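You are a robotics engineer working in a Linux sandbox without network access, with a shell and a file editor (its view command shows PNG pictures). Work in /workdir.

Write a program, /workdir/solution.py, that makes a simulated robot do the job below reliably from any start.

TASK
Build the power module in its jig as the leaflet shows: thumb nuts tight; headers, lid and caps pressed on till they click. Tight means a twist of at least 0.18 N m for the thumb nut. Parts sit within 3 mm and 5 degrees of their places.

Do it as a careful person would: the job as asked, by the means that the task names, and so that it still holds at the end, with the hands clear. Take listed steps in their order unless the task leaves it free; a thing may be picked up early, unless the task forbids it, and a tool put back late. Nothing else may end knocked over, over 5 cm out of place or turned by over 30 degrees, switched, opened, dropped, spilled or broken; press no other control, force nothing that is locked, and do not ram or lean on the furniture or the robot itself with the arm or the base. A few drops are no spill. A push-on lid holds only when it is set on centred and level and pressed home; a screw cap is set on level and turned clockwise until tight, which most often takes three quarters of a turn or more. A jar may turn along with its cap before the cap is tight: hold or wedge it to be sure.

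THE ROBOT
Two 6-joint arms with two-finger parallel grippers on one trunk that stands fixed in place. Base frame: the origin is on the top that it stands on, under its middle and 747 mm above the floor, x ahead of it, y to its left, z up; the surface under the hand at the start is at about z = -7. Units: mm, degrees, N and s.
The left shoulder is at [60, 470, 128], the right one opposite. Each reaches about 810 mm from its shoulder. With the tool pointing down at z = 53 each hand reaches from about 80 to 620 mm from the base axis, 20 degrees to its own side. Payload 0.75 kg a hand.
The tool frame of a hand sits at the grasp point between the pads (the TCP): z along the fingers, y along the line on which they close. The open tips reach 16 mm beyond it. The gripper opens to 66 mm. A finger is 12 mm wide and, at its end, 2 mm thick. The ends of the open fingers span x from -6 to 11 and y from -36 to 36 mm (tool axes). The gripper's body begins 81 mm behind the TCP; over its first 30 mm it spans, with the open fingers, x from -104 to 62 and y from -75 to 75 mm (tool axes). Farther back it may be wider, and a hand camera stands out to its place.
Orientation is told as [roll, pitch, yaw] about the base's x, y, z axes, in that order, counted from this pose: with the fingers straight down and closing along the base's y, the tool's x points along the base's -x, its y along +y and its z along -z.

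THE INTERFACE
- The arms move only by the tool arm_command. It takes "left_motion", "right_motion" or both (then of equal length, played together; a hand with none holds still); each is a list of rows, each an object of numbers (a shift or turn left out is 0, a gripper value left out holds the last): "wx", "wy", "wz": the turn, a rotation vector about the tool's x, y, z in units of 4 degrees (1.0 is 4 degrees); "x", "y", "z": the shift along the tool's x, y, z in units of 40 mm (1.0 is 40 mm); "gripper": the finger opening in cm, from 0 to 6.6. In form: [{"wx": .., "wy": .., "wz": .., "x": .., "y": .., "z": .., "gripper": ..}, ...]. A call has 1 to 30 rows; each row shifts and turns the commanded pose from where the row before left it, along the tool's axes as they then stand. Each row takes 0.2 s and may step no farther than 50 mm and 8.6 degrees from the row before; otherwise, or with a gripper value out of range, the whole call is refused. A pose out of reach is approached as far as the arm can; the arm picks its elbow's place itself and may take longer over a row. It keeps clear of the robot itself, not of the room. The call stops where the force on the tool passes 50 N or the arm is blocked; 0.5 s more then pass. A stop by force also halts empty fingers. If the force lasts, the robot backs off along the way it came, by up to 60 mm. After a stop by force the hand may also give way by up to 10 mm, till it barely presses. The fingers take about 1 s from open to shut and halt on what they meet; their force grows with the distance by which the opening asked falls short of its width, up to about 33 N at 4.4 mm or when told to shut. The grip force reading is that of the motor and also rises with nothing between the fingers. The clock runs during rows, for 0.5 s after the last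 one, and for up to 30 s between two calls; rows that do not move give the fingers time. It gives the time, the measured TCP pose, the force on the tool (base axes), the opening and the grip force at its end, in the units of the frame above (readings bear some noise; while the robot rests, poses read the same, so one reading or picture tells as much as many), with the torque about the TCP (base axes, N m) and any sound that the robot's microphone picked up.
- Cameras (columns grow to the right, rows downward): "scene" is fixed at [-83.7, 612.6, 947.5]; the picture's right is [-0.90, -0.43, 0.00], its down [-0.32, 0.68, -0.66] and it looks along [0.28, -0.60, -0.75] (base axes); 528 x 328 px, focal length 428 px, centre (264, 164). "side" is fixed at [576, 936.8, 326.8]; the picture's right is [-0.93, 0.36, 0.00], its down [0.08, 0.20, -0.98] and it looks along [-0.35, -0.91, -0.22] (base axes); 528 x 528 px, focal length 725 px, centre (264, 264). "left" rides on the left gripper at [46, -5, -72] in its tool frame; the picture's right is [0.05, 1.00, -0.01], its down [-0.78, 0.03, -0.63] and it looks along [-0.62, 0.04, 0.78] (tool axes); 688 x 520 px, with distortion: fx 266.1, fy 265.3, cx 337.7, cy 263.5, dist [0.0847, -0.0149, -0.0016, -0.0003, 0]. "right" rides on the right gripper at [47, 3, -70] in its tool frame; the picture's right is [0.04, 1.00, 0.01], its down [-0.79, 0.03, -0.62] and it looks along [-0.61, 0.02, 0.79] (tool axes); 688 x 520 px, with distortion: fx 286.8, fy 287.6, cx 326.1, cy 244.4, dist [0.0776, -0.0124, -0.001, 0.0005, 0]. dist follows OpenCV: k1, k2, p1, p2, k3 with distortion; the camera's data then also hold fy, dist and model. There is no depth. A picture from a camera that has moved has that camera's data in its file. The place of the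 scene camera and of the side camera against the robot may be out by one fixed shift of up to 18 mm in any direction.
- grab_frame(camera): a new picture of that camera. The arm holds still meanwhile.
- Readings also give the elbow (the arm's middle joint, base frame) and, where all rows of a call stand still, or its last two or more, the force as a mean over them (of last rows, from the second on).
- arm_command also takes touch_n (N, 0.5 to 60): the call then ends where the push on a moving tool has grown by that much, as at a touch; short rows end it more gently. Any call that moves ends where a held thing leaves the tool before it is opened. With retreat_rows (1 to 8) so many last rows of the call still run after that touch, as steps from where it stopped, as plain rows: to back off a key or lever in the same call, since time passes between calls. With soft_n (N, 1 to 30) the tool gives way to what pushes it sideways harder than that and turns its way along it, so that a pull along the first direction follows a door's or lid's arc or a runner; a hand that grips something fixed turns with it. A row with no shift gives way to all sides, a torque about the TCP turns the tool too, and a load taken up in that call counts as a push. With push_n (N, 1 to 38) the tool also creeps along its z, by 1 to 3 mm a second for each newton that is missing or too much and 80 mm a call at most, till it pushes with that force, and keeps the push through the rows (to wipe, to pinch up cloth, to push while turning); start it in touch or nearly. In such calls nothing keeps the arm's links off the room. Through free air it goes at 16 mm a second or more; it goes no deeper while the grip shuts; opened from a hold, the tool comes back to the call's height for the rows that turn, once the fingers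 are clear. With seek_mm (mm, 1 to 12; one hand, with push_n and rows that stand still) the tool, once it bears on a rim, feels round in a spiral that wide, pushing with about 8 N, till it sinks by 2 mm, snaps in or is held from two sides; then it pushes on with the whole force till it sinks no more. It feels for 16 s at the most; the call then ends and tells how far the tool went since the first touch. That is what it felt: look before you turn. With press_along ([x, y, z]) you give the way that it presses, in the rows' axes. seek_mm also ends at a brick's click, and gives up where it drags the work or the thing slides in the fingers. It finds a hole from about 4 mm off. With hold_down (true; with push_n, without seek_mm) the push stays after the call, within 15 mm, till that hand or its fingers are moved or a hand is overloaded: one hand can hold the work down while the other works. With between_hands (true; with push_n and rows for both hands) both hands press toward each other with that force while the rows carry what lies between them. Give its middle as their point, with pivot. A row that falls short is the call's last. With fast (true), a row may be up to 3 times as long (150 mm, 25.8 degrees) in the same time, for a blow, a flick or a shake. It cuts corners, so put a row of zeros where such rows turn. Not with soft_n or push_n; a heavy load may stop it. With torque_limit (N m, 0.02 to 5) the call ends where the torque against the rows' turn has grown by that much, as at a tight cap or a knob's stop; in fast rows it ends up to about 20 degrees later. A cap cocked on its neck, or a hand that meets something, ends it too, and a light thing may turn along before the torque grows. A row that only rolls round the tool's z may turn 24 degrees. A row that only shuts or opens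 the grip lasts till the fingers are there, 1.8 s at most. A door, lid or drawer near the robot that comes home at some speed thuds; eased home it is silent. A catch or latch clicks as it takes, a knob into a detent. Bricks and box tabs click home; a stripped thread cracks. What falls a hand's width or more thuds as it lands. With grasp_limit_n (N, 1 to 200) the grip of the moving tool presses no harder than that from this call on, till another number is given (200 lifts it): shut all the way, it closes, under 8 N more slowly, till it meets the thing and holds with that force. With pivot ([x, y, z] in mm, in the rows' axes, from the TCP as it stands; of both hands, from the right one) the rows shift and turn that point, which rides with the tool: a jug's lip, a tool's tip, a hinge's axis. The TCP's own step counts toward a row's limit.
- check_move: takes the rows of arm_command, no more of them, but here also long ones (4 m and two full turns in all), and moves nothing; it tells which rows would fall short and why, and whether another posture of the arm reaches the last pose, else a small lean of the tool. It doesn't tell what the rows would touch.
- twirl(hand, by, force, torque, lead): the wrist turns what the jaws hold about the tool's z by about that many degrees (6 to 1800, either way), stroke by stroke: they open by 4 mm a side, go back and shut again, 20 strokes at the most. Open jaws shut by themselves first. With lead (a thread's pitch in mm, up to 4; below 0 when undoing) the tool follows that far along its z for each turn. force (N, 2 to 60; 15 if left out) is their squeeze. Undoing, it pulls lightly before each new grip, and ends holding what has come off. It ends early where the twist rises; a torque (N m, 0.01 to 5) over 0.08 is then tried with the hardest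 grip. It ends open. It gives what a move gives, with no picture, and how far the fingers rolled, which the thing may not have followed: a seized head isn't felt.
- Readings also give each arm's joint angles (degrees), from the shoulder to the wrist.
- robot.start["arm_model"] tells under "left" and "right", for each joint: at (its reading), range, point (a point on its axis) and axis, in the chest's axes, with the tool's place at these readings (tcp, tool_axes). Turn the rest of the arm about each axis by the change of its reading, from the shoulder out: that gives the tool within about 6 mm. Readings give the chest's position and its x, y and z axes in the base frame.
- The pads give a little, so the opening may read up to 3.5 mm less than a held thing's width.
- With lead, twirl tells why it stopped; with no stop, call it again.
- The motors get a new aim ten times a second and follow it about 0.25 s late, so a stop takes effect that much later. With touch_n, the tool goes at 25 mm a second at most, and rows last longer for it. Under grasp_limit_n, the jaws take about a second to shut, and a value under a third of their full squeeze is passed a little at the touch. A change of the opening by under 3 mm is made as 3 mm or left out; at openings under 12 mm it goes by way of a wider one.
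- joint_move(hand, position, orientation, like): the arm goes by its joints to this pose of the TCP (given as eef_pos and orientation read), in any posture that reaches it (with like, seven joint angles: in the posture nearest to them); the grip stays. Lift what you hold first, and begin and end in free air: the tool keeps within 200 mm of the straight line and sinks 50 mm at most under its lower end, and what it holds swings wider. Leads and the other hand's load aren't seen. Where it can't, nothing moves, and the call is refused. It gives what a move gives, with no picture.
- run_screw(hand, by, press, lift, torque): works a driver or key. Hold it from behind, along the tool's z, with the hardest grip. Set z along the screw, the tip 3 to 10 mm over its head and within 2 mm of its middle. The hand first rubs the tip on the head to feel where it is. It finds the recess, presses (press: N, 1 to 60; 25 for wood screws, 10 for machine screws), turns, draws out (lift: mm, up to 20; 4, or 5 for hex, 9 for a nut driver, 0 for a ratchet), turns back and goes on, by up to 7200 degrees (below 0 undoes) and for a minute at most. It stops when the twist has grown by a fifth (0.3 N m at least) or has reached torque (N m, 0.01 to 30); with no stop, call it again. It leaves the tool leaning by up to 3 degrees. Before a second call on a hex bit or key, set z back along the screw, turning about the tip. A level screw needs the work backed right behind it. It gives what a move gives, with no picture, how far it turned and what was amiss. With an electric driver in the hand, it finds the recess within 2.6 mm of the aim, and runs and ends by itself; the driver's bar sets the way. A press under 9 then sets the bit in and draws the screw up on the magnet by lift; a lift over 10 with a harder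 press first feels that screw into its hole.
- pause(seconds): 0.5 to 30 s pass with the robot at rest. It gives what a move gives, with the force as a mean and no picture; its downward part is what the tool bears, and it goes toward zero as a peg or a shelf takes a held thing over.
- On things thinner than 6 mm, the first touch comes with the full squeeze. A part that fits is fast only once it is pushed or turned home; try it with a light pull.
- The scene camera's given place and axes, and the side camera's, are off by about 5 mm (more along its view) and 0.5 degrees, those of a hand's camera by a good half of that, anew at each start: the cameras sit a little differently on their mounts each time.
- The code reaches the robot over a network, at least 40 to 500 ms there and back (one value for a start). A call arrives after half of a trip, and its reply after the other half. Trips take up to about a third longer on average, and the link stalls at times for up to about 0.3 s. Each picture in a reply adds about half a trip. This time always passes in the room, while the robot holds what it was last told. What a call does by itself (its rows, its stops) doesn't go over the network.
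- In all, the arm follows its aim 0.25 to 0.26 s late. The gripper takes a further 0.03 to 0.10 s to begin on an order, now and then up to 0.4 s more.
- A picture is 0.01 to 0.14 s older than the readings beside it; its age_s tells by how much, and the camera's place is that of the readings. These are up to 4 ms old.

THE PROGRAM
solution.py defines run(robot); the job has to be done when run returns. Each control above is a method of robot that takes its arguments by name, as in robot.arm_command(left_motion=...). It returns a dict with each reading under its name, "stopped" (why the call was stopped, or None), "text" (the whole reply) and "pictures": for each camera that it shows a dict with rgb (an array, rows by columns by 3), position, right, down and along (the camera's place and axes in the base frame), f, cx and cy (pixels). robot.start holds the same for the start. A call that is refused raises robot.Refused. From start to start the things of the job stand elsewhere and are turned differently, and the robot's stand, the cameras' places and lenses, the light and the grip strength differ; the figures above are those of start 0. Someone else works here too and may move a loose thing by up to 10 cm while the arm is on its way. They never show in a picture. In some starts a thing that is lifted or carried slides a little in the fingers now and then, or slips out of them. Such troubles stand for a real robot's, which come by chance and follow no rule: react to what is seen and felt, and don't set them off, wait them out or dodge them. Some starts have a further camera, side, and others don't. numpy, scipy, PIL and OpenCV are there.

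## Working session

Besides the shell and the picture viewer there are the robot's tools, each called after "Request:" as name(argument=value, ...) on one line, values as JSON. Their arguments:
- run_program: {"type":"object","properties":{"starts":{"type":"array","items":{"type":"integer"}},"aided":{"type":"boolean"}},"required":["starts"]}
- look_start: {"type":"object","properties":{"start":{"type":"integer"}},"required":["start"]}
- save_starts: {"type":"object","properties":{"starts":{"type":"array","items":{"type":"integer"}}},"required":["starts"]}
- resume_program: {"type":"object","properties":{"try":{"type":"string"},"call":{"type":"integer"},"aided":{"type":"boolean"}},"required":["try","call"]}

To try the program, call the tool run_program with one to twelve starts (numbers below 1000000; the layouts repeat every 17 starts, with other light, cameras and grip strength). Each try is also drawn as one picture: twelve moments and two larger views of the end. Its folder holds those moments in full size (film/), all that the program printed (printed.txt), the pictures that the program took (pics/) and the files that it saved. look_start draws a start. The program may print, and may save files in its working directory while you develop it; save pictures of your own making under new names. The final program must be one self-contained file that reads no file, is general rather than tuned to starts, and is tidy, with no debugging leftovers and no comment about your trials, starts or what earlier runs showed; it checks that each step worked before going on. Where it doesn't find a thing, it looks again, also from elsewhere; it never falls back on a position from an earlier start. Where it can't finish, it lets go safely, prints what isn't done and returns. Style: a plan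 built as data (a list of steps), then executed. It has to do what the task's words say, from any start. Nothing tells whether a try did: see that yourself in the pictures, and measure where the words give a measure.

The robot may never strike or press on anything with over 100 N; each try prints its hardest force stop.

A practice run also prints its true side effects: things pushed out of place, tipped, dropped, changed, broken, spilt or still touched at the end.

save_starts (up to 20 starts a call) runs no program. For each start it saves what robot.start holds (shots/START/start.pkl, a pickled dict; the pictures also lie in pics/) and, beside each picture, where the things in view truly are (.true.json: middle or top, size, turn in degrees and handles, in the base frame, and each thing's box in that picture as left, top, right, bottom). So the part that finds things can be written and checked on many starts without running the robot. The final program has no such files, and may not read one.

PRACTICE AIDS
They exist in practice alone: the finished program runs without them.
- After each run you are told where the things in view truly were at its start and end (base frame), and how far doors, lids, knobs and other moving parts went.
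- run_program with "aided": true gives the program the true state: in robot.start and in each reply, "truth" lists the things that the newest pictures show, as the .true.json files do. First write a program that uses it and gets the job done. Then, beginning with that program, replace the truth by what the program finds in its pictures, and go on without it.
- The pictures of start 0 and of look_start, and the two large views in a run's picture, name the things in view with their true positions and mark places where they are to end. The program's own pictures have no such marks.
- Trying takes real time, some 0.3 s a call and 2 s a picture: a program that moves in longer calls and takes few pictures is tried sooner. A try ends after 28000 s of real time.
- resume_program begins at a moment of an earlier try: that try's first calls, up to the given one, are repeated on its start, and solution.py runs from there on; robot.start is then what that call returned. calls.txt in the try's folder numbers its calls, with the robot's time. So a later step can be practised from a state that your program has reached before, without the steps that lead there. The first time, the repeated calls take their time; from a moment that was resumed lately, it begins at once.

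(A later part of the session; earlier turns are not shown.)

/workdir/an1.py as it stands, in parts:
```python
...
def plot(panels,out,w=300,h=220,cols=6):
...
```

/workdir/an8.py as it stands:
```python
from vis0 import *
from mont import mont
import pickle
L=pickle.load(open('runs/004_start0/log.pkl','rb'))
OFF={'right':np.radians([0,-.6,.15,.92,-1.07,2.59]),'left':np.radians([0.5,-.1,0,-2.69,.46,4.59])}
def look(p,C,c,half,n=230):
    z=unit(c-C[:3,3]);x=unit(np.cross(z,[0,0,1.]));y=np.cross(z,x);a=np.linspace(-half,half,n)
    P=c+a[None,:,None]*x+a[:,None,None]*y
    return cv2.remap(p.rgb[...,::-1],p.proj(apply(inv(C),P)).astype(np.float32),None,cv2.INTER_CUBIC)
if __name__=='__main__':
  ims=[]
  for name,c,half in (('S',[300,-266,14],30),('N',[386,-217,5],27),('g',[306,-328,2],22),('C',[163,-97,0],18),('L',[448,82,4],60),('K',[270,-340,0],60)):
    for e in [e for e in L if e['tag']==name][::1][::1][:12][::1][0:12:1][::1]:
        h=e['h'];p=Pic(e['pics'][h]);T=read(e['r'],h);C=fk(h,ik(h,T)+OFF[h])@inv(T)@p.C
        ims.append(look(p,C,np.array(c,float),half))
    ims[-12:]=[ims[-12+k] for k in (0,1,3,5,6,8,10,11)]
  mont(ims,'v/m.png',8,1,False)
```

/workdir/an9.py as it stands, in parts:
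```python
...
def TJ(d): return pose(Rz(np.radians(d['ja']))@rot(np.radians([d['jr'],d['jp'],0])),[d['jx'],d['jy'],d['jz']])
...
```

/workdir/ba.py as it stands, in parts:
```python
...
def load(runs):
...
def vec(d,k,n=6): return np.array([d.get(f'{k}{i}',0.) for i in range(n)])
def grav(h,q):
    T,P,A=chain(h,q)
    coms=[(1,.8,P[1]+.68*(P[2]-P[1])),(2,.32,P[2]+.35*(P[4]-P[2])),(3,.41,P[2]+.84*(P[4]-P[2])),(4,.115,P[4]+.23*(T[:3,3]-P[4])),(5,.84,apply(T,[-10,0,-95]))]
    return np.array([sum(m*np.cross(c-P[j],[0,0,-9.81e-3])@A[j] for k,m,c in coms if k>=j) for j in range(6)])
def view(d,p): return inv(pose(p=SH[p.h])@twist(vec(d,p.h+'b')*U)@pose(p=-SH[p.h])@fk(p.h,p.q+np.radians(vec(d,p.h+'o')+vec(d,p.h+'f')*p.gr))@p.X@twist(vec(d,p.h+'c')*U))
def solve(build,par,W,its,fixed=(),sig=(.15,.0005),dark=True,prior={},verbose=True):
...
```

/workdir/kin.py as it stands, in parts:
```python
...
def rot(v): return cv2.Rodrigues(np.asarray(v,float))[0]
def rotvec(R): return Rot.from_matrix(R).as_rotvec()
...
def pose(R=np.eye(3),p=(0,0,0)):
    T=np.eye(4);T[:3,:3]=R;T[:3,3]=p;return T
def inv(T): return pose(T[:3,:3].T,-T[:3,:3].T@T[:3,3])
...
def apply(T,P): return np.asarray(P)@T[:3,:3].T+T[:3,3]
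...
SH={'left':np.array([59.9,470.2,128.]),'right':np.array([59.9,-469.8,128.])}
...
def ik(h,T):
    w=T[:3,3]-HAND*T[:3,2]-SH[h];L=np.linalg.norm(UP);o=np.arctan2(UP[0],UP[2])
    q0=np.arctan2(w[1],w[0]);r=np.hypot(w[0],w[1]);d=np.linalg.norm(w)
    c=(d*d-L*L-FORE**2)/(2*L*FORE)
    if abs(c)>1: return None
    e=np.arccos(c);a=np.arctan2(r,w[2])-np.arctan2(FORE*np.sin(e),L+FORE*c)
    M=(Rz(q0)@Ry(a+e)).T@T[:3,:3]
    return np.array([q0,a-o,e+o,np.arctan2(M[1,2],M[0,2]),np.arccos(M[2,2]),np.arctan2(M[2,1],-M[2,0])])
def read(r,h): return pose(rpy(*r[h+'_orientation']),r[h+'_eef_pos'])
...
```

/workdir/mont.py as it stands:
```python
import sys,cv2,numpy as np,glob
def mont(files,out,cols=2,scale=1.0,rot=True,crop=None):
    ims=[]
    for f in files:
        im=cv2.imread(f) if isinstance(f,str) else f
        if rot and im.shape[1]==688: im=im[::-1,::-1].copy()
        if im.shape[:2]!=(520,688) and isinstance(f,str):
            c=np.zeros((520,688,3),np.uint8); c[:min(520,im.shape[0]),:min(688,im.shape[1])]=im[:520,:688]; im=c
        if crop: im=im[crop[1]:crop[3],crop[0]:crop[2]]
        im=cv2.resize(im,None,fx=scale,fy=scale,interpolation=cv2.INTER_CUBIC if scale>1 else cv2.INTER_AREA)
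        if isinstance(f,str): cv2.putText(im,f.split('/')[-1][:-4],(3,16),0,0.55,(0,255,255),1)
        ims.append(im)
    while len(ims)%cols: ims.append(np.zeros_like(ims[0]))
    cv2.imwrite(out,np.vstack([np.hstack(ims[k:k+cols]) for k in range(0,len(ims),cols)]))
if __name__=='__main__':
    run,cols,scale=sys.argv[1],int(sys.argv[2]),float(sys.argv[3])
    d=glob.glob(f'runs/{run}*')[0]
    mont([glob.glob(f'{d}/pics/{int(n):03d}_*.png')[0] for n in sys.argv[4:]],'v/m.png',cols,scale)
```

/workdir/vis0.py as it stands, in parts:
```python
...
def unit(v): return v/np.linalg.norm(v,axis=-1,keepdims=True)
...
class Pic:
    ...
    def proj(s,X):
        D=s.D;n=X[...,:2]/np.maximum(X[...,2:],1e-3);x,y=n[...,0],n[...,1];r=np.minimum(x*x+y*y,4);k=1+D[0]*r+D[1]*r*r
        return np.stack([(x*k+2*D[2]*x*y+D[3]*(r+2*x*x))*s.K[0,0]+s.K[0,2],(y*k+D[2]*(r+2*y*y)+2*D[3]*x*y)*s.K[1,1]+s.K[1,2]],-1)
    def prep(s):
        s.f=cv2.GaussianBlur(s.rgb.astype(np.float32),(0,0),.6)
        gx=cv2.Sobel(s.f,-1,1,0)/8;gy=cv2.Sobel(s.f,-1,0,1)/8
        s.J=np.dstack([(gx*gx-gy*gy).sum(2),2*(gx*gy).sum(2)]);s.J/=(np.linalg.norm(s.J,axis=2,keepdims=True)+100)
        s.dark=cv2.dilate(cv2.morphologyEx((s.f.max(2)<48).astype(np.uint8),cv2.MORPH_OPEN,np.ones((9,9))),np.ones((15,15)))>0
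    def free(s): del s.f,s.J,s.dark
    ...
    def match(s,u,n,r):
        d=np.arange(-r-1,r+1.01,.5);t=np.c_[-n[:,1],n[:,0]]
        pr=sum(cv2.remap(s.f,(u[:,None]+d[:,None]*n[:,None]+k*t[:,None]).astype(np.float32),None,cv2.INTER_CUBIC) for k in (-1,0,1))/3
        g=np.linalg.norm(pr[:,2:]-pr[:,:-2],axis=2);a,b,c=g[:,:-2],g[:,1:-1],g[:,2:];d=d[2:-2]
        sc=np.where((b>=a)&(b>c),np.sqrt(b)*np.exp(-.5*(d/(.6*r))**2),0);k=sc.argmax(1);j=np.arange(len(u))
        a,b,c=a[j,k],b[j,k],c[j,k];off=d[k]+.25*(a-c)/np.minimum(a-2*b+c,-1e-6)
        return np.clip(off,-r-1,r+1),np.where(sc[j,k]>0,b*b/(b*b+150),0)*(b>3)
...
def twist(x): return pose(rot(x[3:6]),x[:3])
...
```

View /workdir/v/m.png

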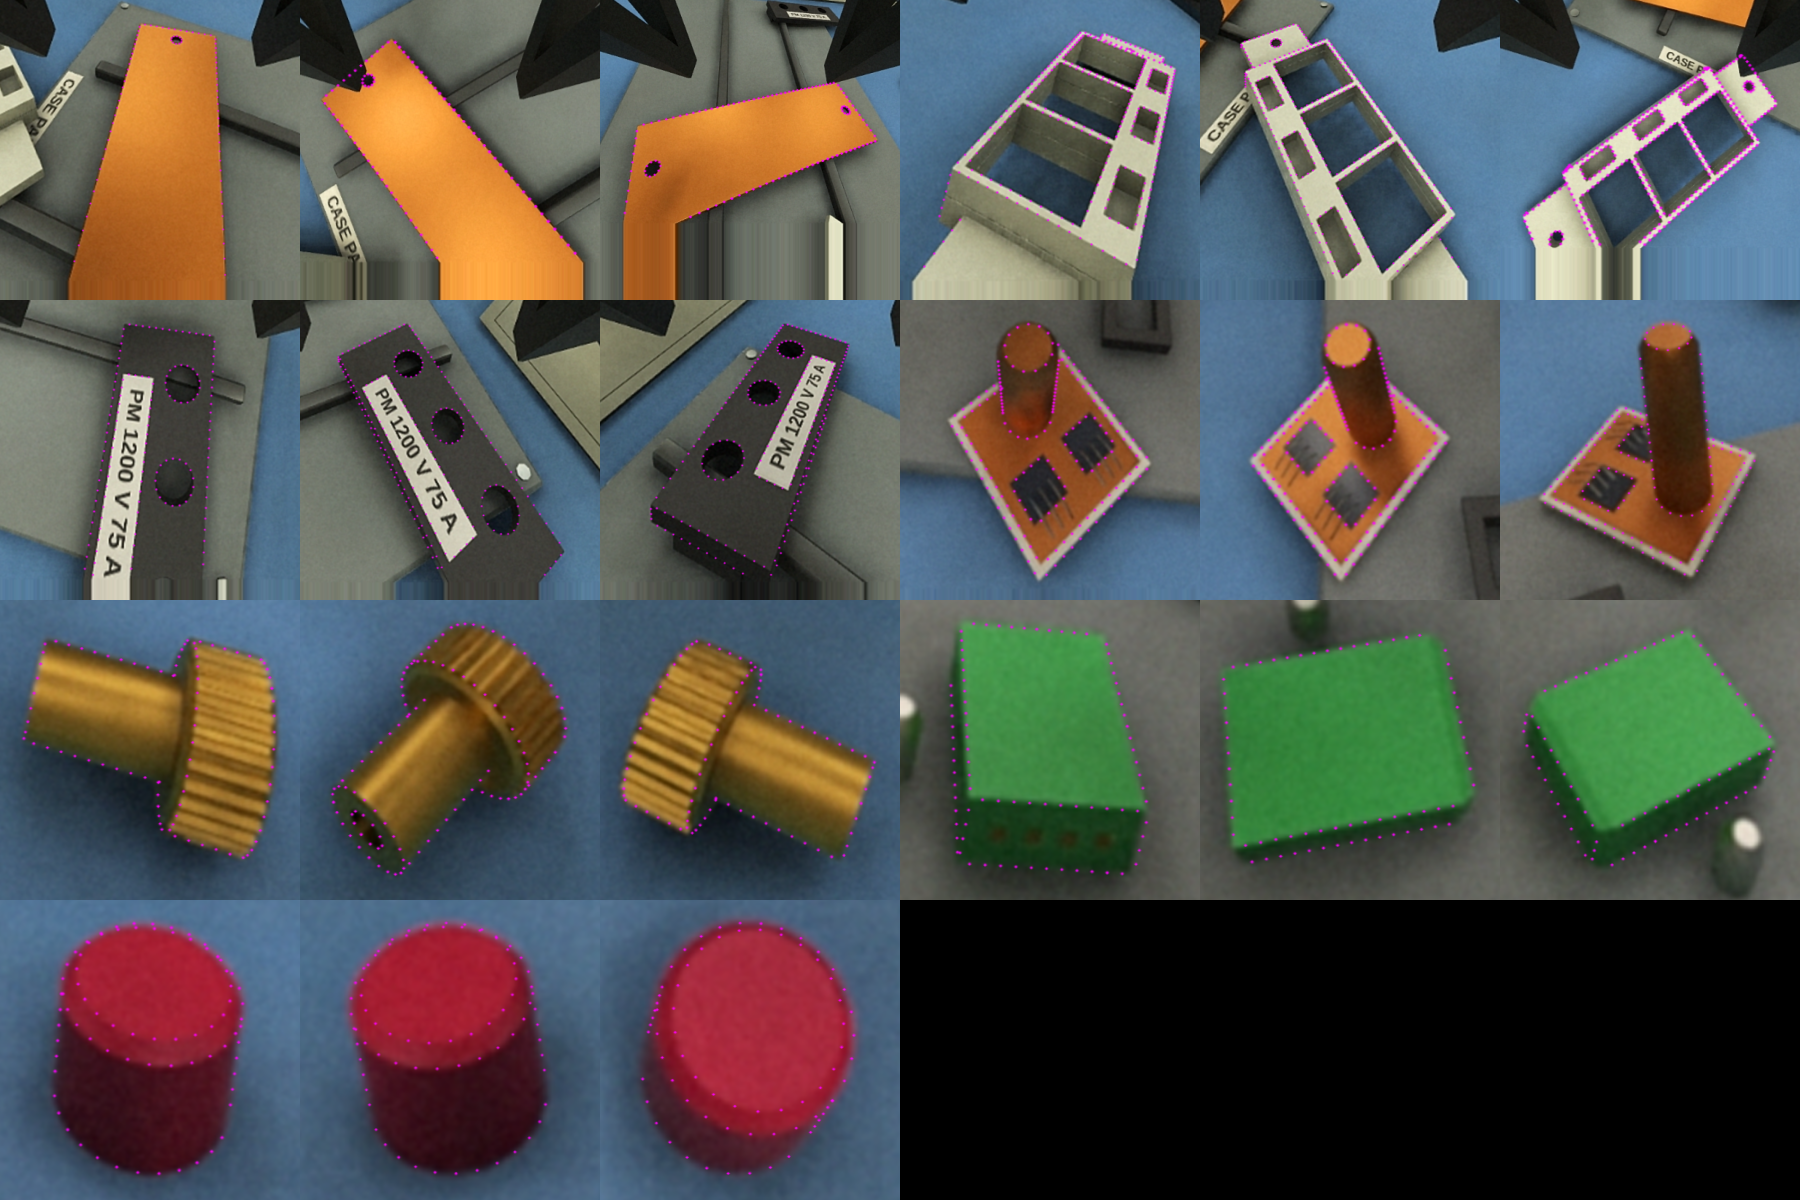

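```bash
cd /workdir; export OMP_NUM_THREADS=1
cat > an13.py <<'E'
from an9 import *
from mont import mont
W=load(['004_start0']);par=pickle.load(open('par2.pkl','rb'))
ims=[]
def grid(im,x0,z0,res,st=10):
    im=im.copy()
    for x in range(-100,101,st):
        i=int(round((x-x0)/res));j=int(round((x-z0)/res))
        if 0<=i<im.shape[1]: im[::4,i]=(0,0,255) if x==0 else (0,255,0)
        if 0<=j<im.shape[0]: im[j,::4]=(0,0,255) if x==0 else (0,255,0)
    return im
for h in SH:
    w=[p for p in W if p.h==h and p.g>65];p=w[0];avg=np.mean([a.rgb for a in w],0);avg=(np.clip(avg/110,0,1)**.6*255).astype(np.uint8)[...,::-1]
    X=p.X@twist(vec(par,h+'c')*U);print(X)
    for k in (-1,1):
        u,v=np.meshgrid(np.arange(-45,45,.2),np.arange(-75,25,.2))
        ims.append(grid(cv2.remap(avg,p.proj(apply(inv(X),np.stack([u,0*u+33*k,v],-1))).astype(np.float32),None,cv2.INTER_CUBIC),-45,-75,.2))
mont(ims,'v/m.png',4,1,False)
a=cv2.imread('v/m.png');ims=[]
for p in [p for p in W if p.tag=='fing' and p.h=='left'][0:6:2]+[p for p in W if p.tag=='fing' and p.h=='left'][5:6]:
    ims.append(cv2.resize((np.clip(p.rgb/150,0,1)**.6*255).astype(np.uint8)[::-1,::-1,::-1],(450,340)))
b=np.hstack(ims);ims=[];T=TJ(par)
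S=[]
for p in [p for p in W if p.tag in('J','C')]:
  for k in (-1,1):
    V=view(par,p)@T;e=inv(V)[:3,3]-[68.4*k,0,30];u=p.proj(apply(V,[68.4*k,0,30.]))
    if 30<u[0]<650 and 30<u[1]<490 and p.rgb[int(u[1])-12:int(u[1])+12,int(u[0])-12:int(u[0])+12].mean()>90: S.append((np.hypot(*e[:2])/(e@e),k,V,e,p))
for _,k,V,e,p in sorted(S,key=lambda s:-s[0])[:9]:
    x=unit(np.cross(Z,e));u,v=np.meshgrid(np.arange(-10,10,.1),np.arange(-30,2,.1));P=u[...,None]*x-v[...,None]*Z+[68.4*k,0,19.7]
    ims.append(grid(cv2.remap(p.rgb[...,::-1],p.proj(apply(V,P)).astype(np.float32),None,cv2.INTER_CUBIC),-10,-30,.1,5))
cv2.imwrite('v/m.png',np.vstack([a,b,np.hstack(ims)]))
E
python3 an13.py
```

```text
[[  0.05  -0.78  -0.62  48.96]
 [  1.     0.03   0.04  -7.53]
 [ -0.01  -0.62   0.78 -74.25]
 [  0.     0.     0.     1.  ]]
[[  0.04  -0.78  -0.62  51.69]
 [  1.     0.03   0.02   3.2 ]
 [  0.    -0.62   0.79 -70.41]
 [  0.     0.     0.     1.  ]]
```

View /workdir/v/m.png

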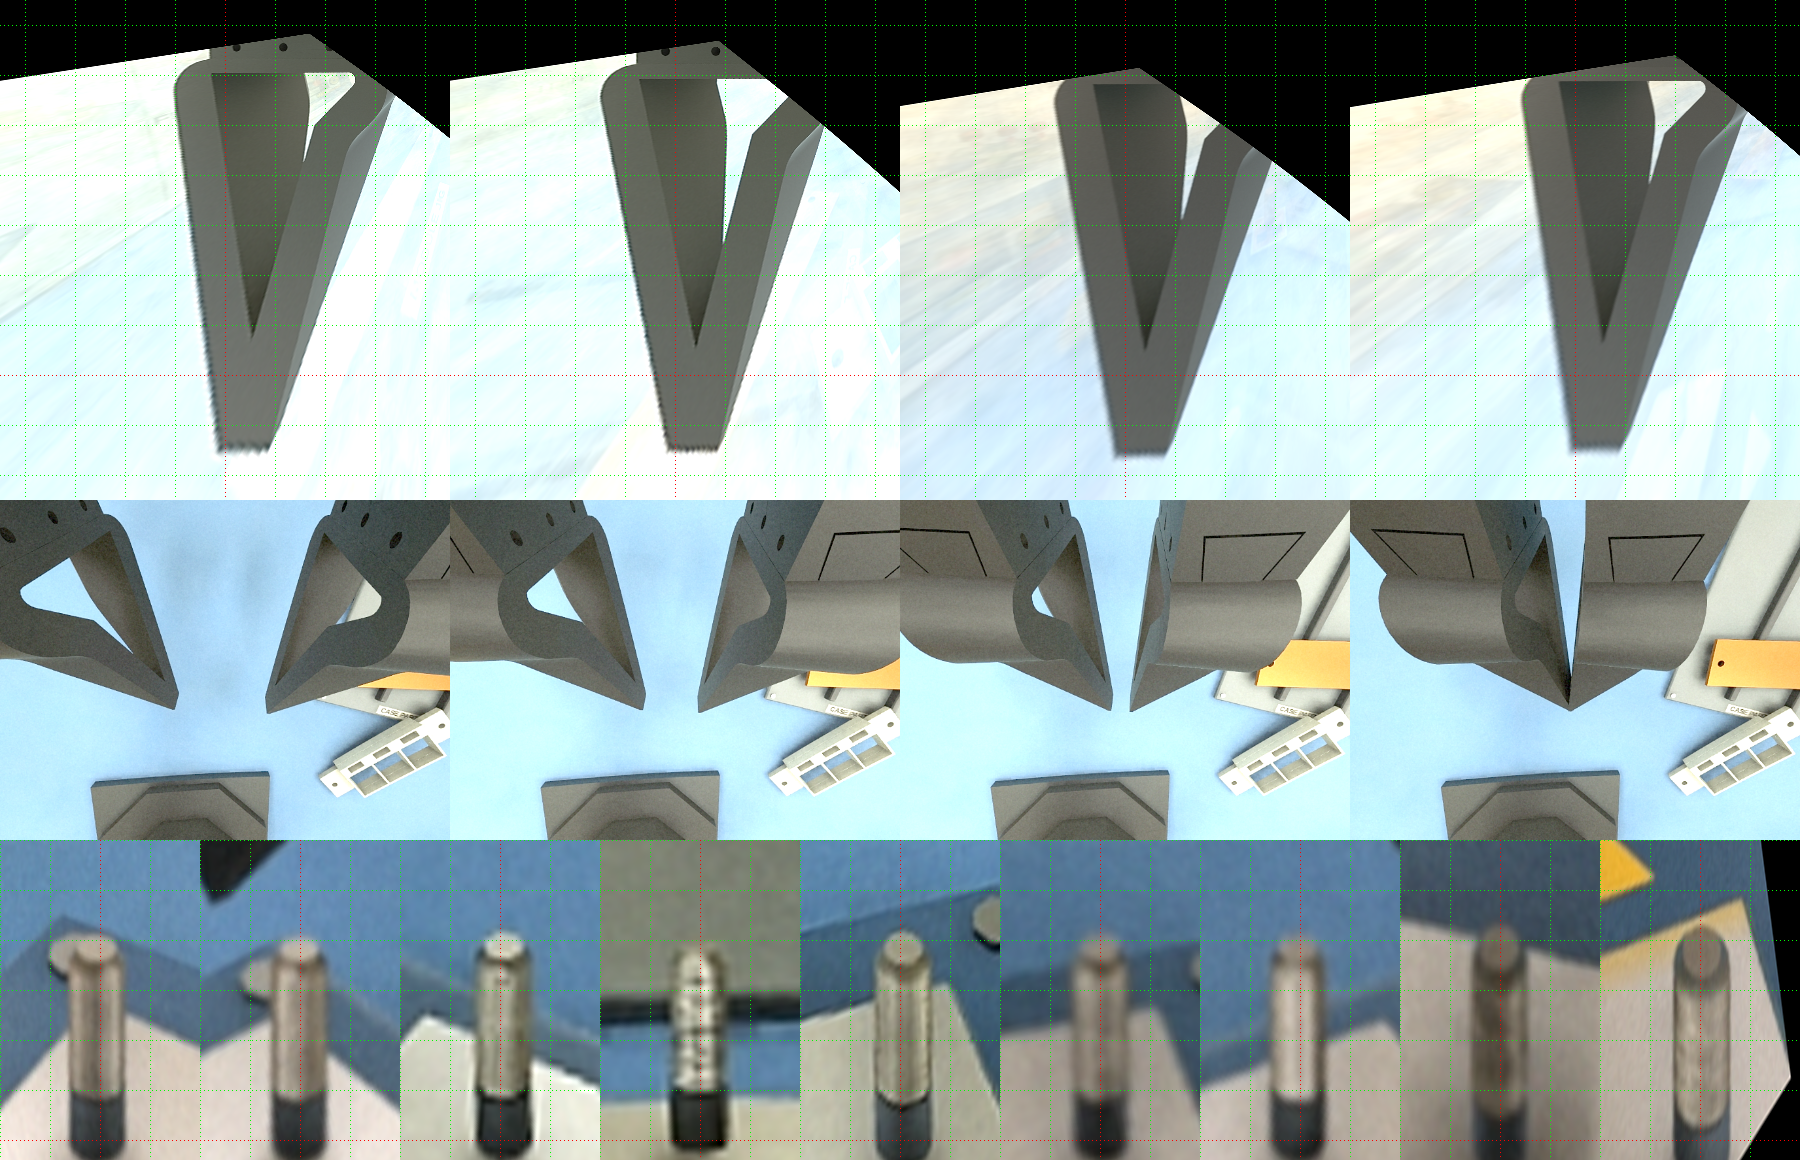

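```bash
cd /workdir; export OMP_NUM_THREADS=1; cat > an14.py <<'E'
from an9 import *
from scipy.optimize import least_squares
from an1 import plot
W=load(['004_start0']);par=pickle.load(open('par2.pkl','rb'))
names=dict(x0=-2,x1=8,zt=15.5,a=0.3,t=2.3,X0=-16,X1=28,A=2.5,T=22,v=-5,vx=3,V0=-9)
def lines(d,w):
    g=type('o',(),d);out=[];t=np.linspace(.04,.85,25)[:,None];s=np.linspace(.2,.8,5)[:,None]
    for k in (-1,1):
        f=lambda x,y,z:np.array([x,k*(w/2+y),z])
        for a,b,tt in ((f(g.x0,g.a,g.zt),f(g.X0,g.A,-45),t),(f(g.x1,g.t,g.zt),f(g.X1,g.T,-45),t),(f(g.x0,g.a,g.zt),f(g.x1,g.a,g.zt),s),(f(g.x1,g.a,g.zt),f(g.X1,g.A,-45),t)):
            out.append(np.c_[a+tt*(b-a),0*tt+unit(b-a)])
    return np.vstack(out)
P=[]
for h in SH:
    P+=[p for p in W if p.h==h and p.tag=='fing' and p.g>25]+[p for p in W if p.h==h and p.g>65][::8]
d=dict(names)
for r in (14,10,6,3,2,2):
    obs=[]
    for p in P:
        p.M=inv(p.X@twist(vec(par,p.h+'c')*U));E=lines(d,p.g);M=p.M@twist(vec(d,p.h)*U);u=p.proj(apply(M,E[:,:3]));t=unit(p.proj(apply(M,E[:,:3]+.1*E[:,3:]))-u);n=np.c_[t[:,1],-t[:,0]]
        p.prep();off,w=p.match(u,n,r);p.free();w*=(u>8).all(1)&(u<[680,512]).all(1);obs.append((u+off[:,None]*n,n,w))
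    ks=list(names)+([f'{h}{i}' for h in SH for i in range(6)] if r==2 else [])
    def f(x):
        dd=dict(zip(ks,x));return np.r_[np.concatenate([((p.proj(apply(p.M@twist(vec(dd,p.h)*U),lines(dd,p.g)[:,:3]))-m)*n).sum(1)*np.sqrt(w) for p,(m,n,w) in zip(P,obs)]),x[len(names):]*.5]
    s=least_squares(f,[d.get(k,0) for k in ks],loss='soft_l1',f_scale=r*.15);d=dict(zip(ks,s.x));print(np.median(abs(s.fun)).round(3),' '.join('%s=%.2f'%a for a in d.items()))
L=pickle.load(open('runs/004_start0/log.pkl','rb'));PL=[]
for h in SH:
    R=[e for e in L if e['h']==h];qc=np.array([ik(h,e['cmd']) for e in R]);q=np.array([ik(h,read(e['r'],h)) for e in R]);g=np.array([grav(h,a) for a in q])
    def before(a,b): return pose(b[:3,:3]@rot(.1*rotvec(b[:3,:3].T@a[:3,:3])),.9*b[:3,3]+.1*a[:3,3])
    v=np.degrees(qc-np.array([ik(h,before(a['cmd'],b['cmd'])) for a,b in zip(R[:1]+R,R)]));er=np.degrees(q-qc)
    for j in range(6):
        ok=(abs(v[:,j])>.4)&np.array([e['tag'] not in ('jm',) for e in R]);s=np.sign(v[ok,j]);A=np.c_[1+0*s,g[ok,j],-s,-s*abs(g[ok,j])]
        x=np.linalg.solve(A.T@A+1e-3*np.eye(4),A.T@er[ok,j]);print(h,j,ok.sum(),x.round(3),np.std(A@x-er[ok,j]).round(3));PL.append((f'{h}{j} err/grav',g[ok,j] if j else q[ok,0],er[ok,j],s>0))
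plot(PL,'v/m.png')
E
python3 an14.py
```

```text
0.906 x0=-2.93 x1=7.94 zt=17.75 a=0.76 t=-4.84 X0=-26.26 X1=27.38 A=7.38 T=16.78 v=-5.00 vx=3.00 V0=-9.00
0.819 x0=-2.28 x1=8.43 zt=16.64 a=0.35 t=0.53 X0=-34.99 X1=26.09 A=11.60 T=14.65 v=-5.00 vx=3.00 V0=-9.00
0.846 x0=-2.23 x1=8.48 zt=16.48 a=0.30 t=0.21 X0=-43.37 X1=24.66 A=15.74 T=17.83 v=-5.00 vx=3.00 V0=-9.00
0.561 x0=-2.12 x1=8.54 zt=16.32 a=0.26 t=0.17 X0=-55.66 X1=22.55 A=21.69 T=23.28 v=-5.00 vx=3.00 V0=-9.00
0.128 x0=3.02 x1=14.38 zt=10.08 a=0.18 t=0.13 X0=-96.85 X1=-1.15 A=23.84 T=23.92 v=-5.00 vx=3.00 V0=-9.00 left0=-0.41 left1=0.07 left2=3.17 left3=0.03 left4=-27.29 left5=0.11 right0=-0.31 right1=-0.34 right2=3.23 right3=-1.42 right4=-27.37 right5=-0.92
0.116 x0=4.95 x1=17.33 zt=9.81 a=-0.07 t=-0.06 X0=-124.52 X1=-8.02 A=26.11 T=26.13 v=-5.49 vx=4.18 V0=-6.57 left0=-0.44 left1=0.04 left2=0.65 left3=0.03 left4=-36.08 left5=0.06 right0=-0.35 right1=-0.23 right2=0.70 right3=-1.24 right4=-36.17 right5=-0.72
left 0 66 [0.02 0.   0.21 0.  ] 0.157
left 1 56 [-0.14  0.17  0.09  0.09] 0.168
left 2 71 [ 0.61  0.01 -0.24  0.21] 0.284
left 3 76 [0.1  0.41 0.23 0.19] 0.19
left 4 71 [-0.11  0.29  0.2  -0.19] 0.219
left 5 66 [ 0.06 -0.2   0.48 -3.29] 0.223
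right 0 76 [-0.02  0.    0.33  0.  ] 0.158
right 1 92 [-0.08  0.15  0.14  0.08] 0.149
right 2 106 [-0.24  0.25 -0.16  0.22] 0.2
right 3 90 [-0.02  0.3   0.24 -0.01] 0.226
right 4 112 [-0.15  0.25  0.3  -0.29] 0.213
right 5 113 [-0.05 -0.8   0.4   0.33] 0.229
```

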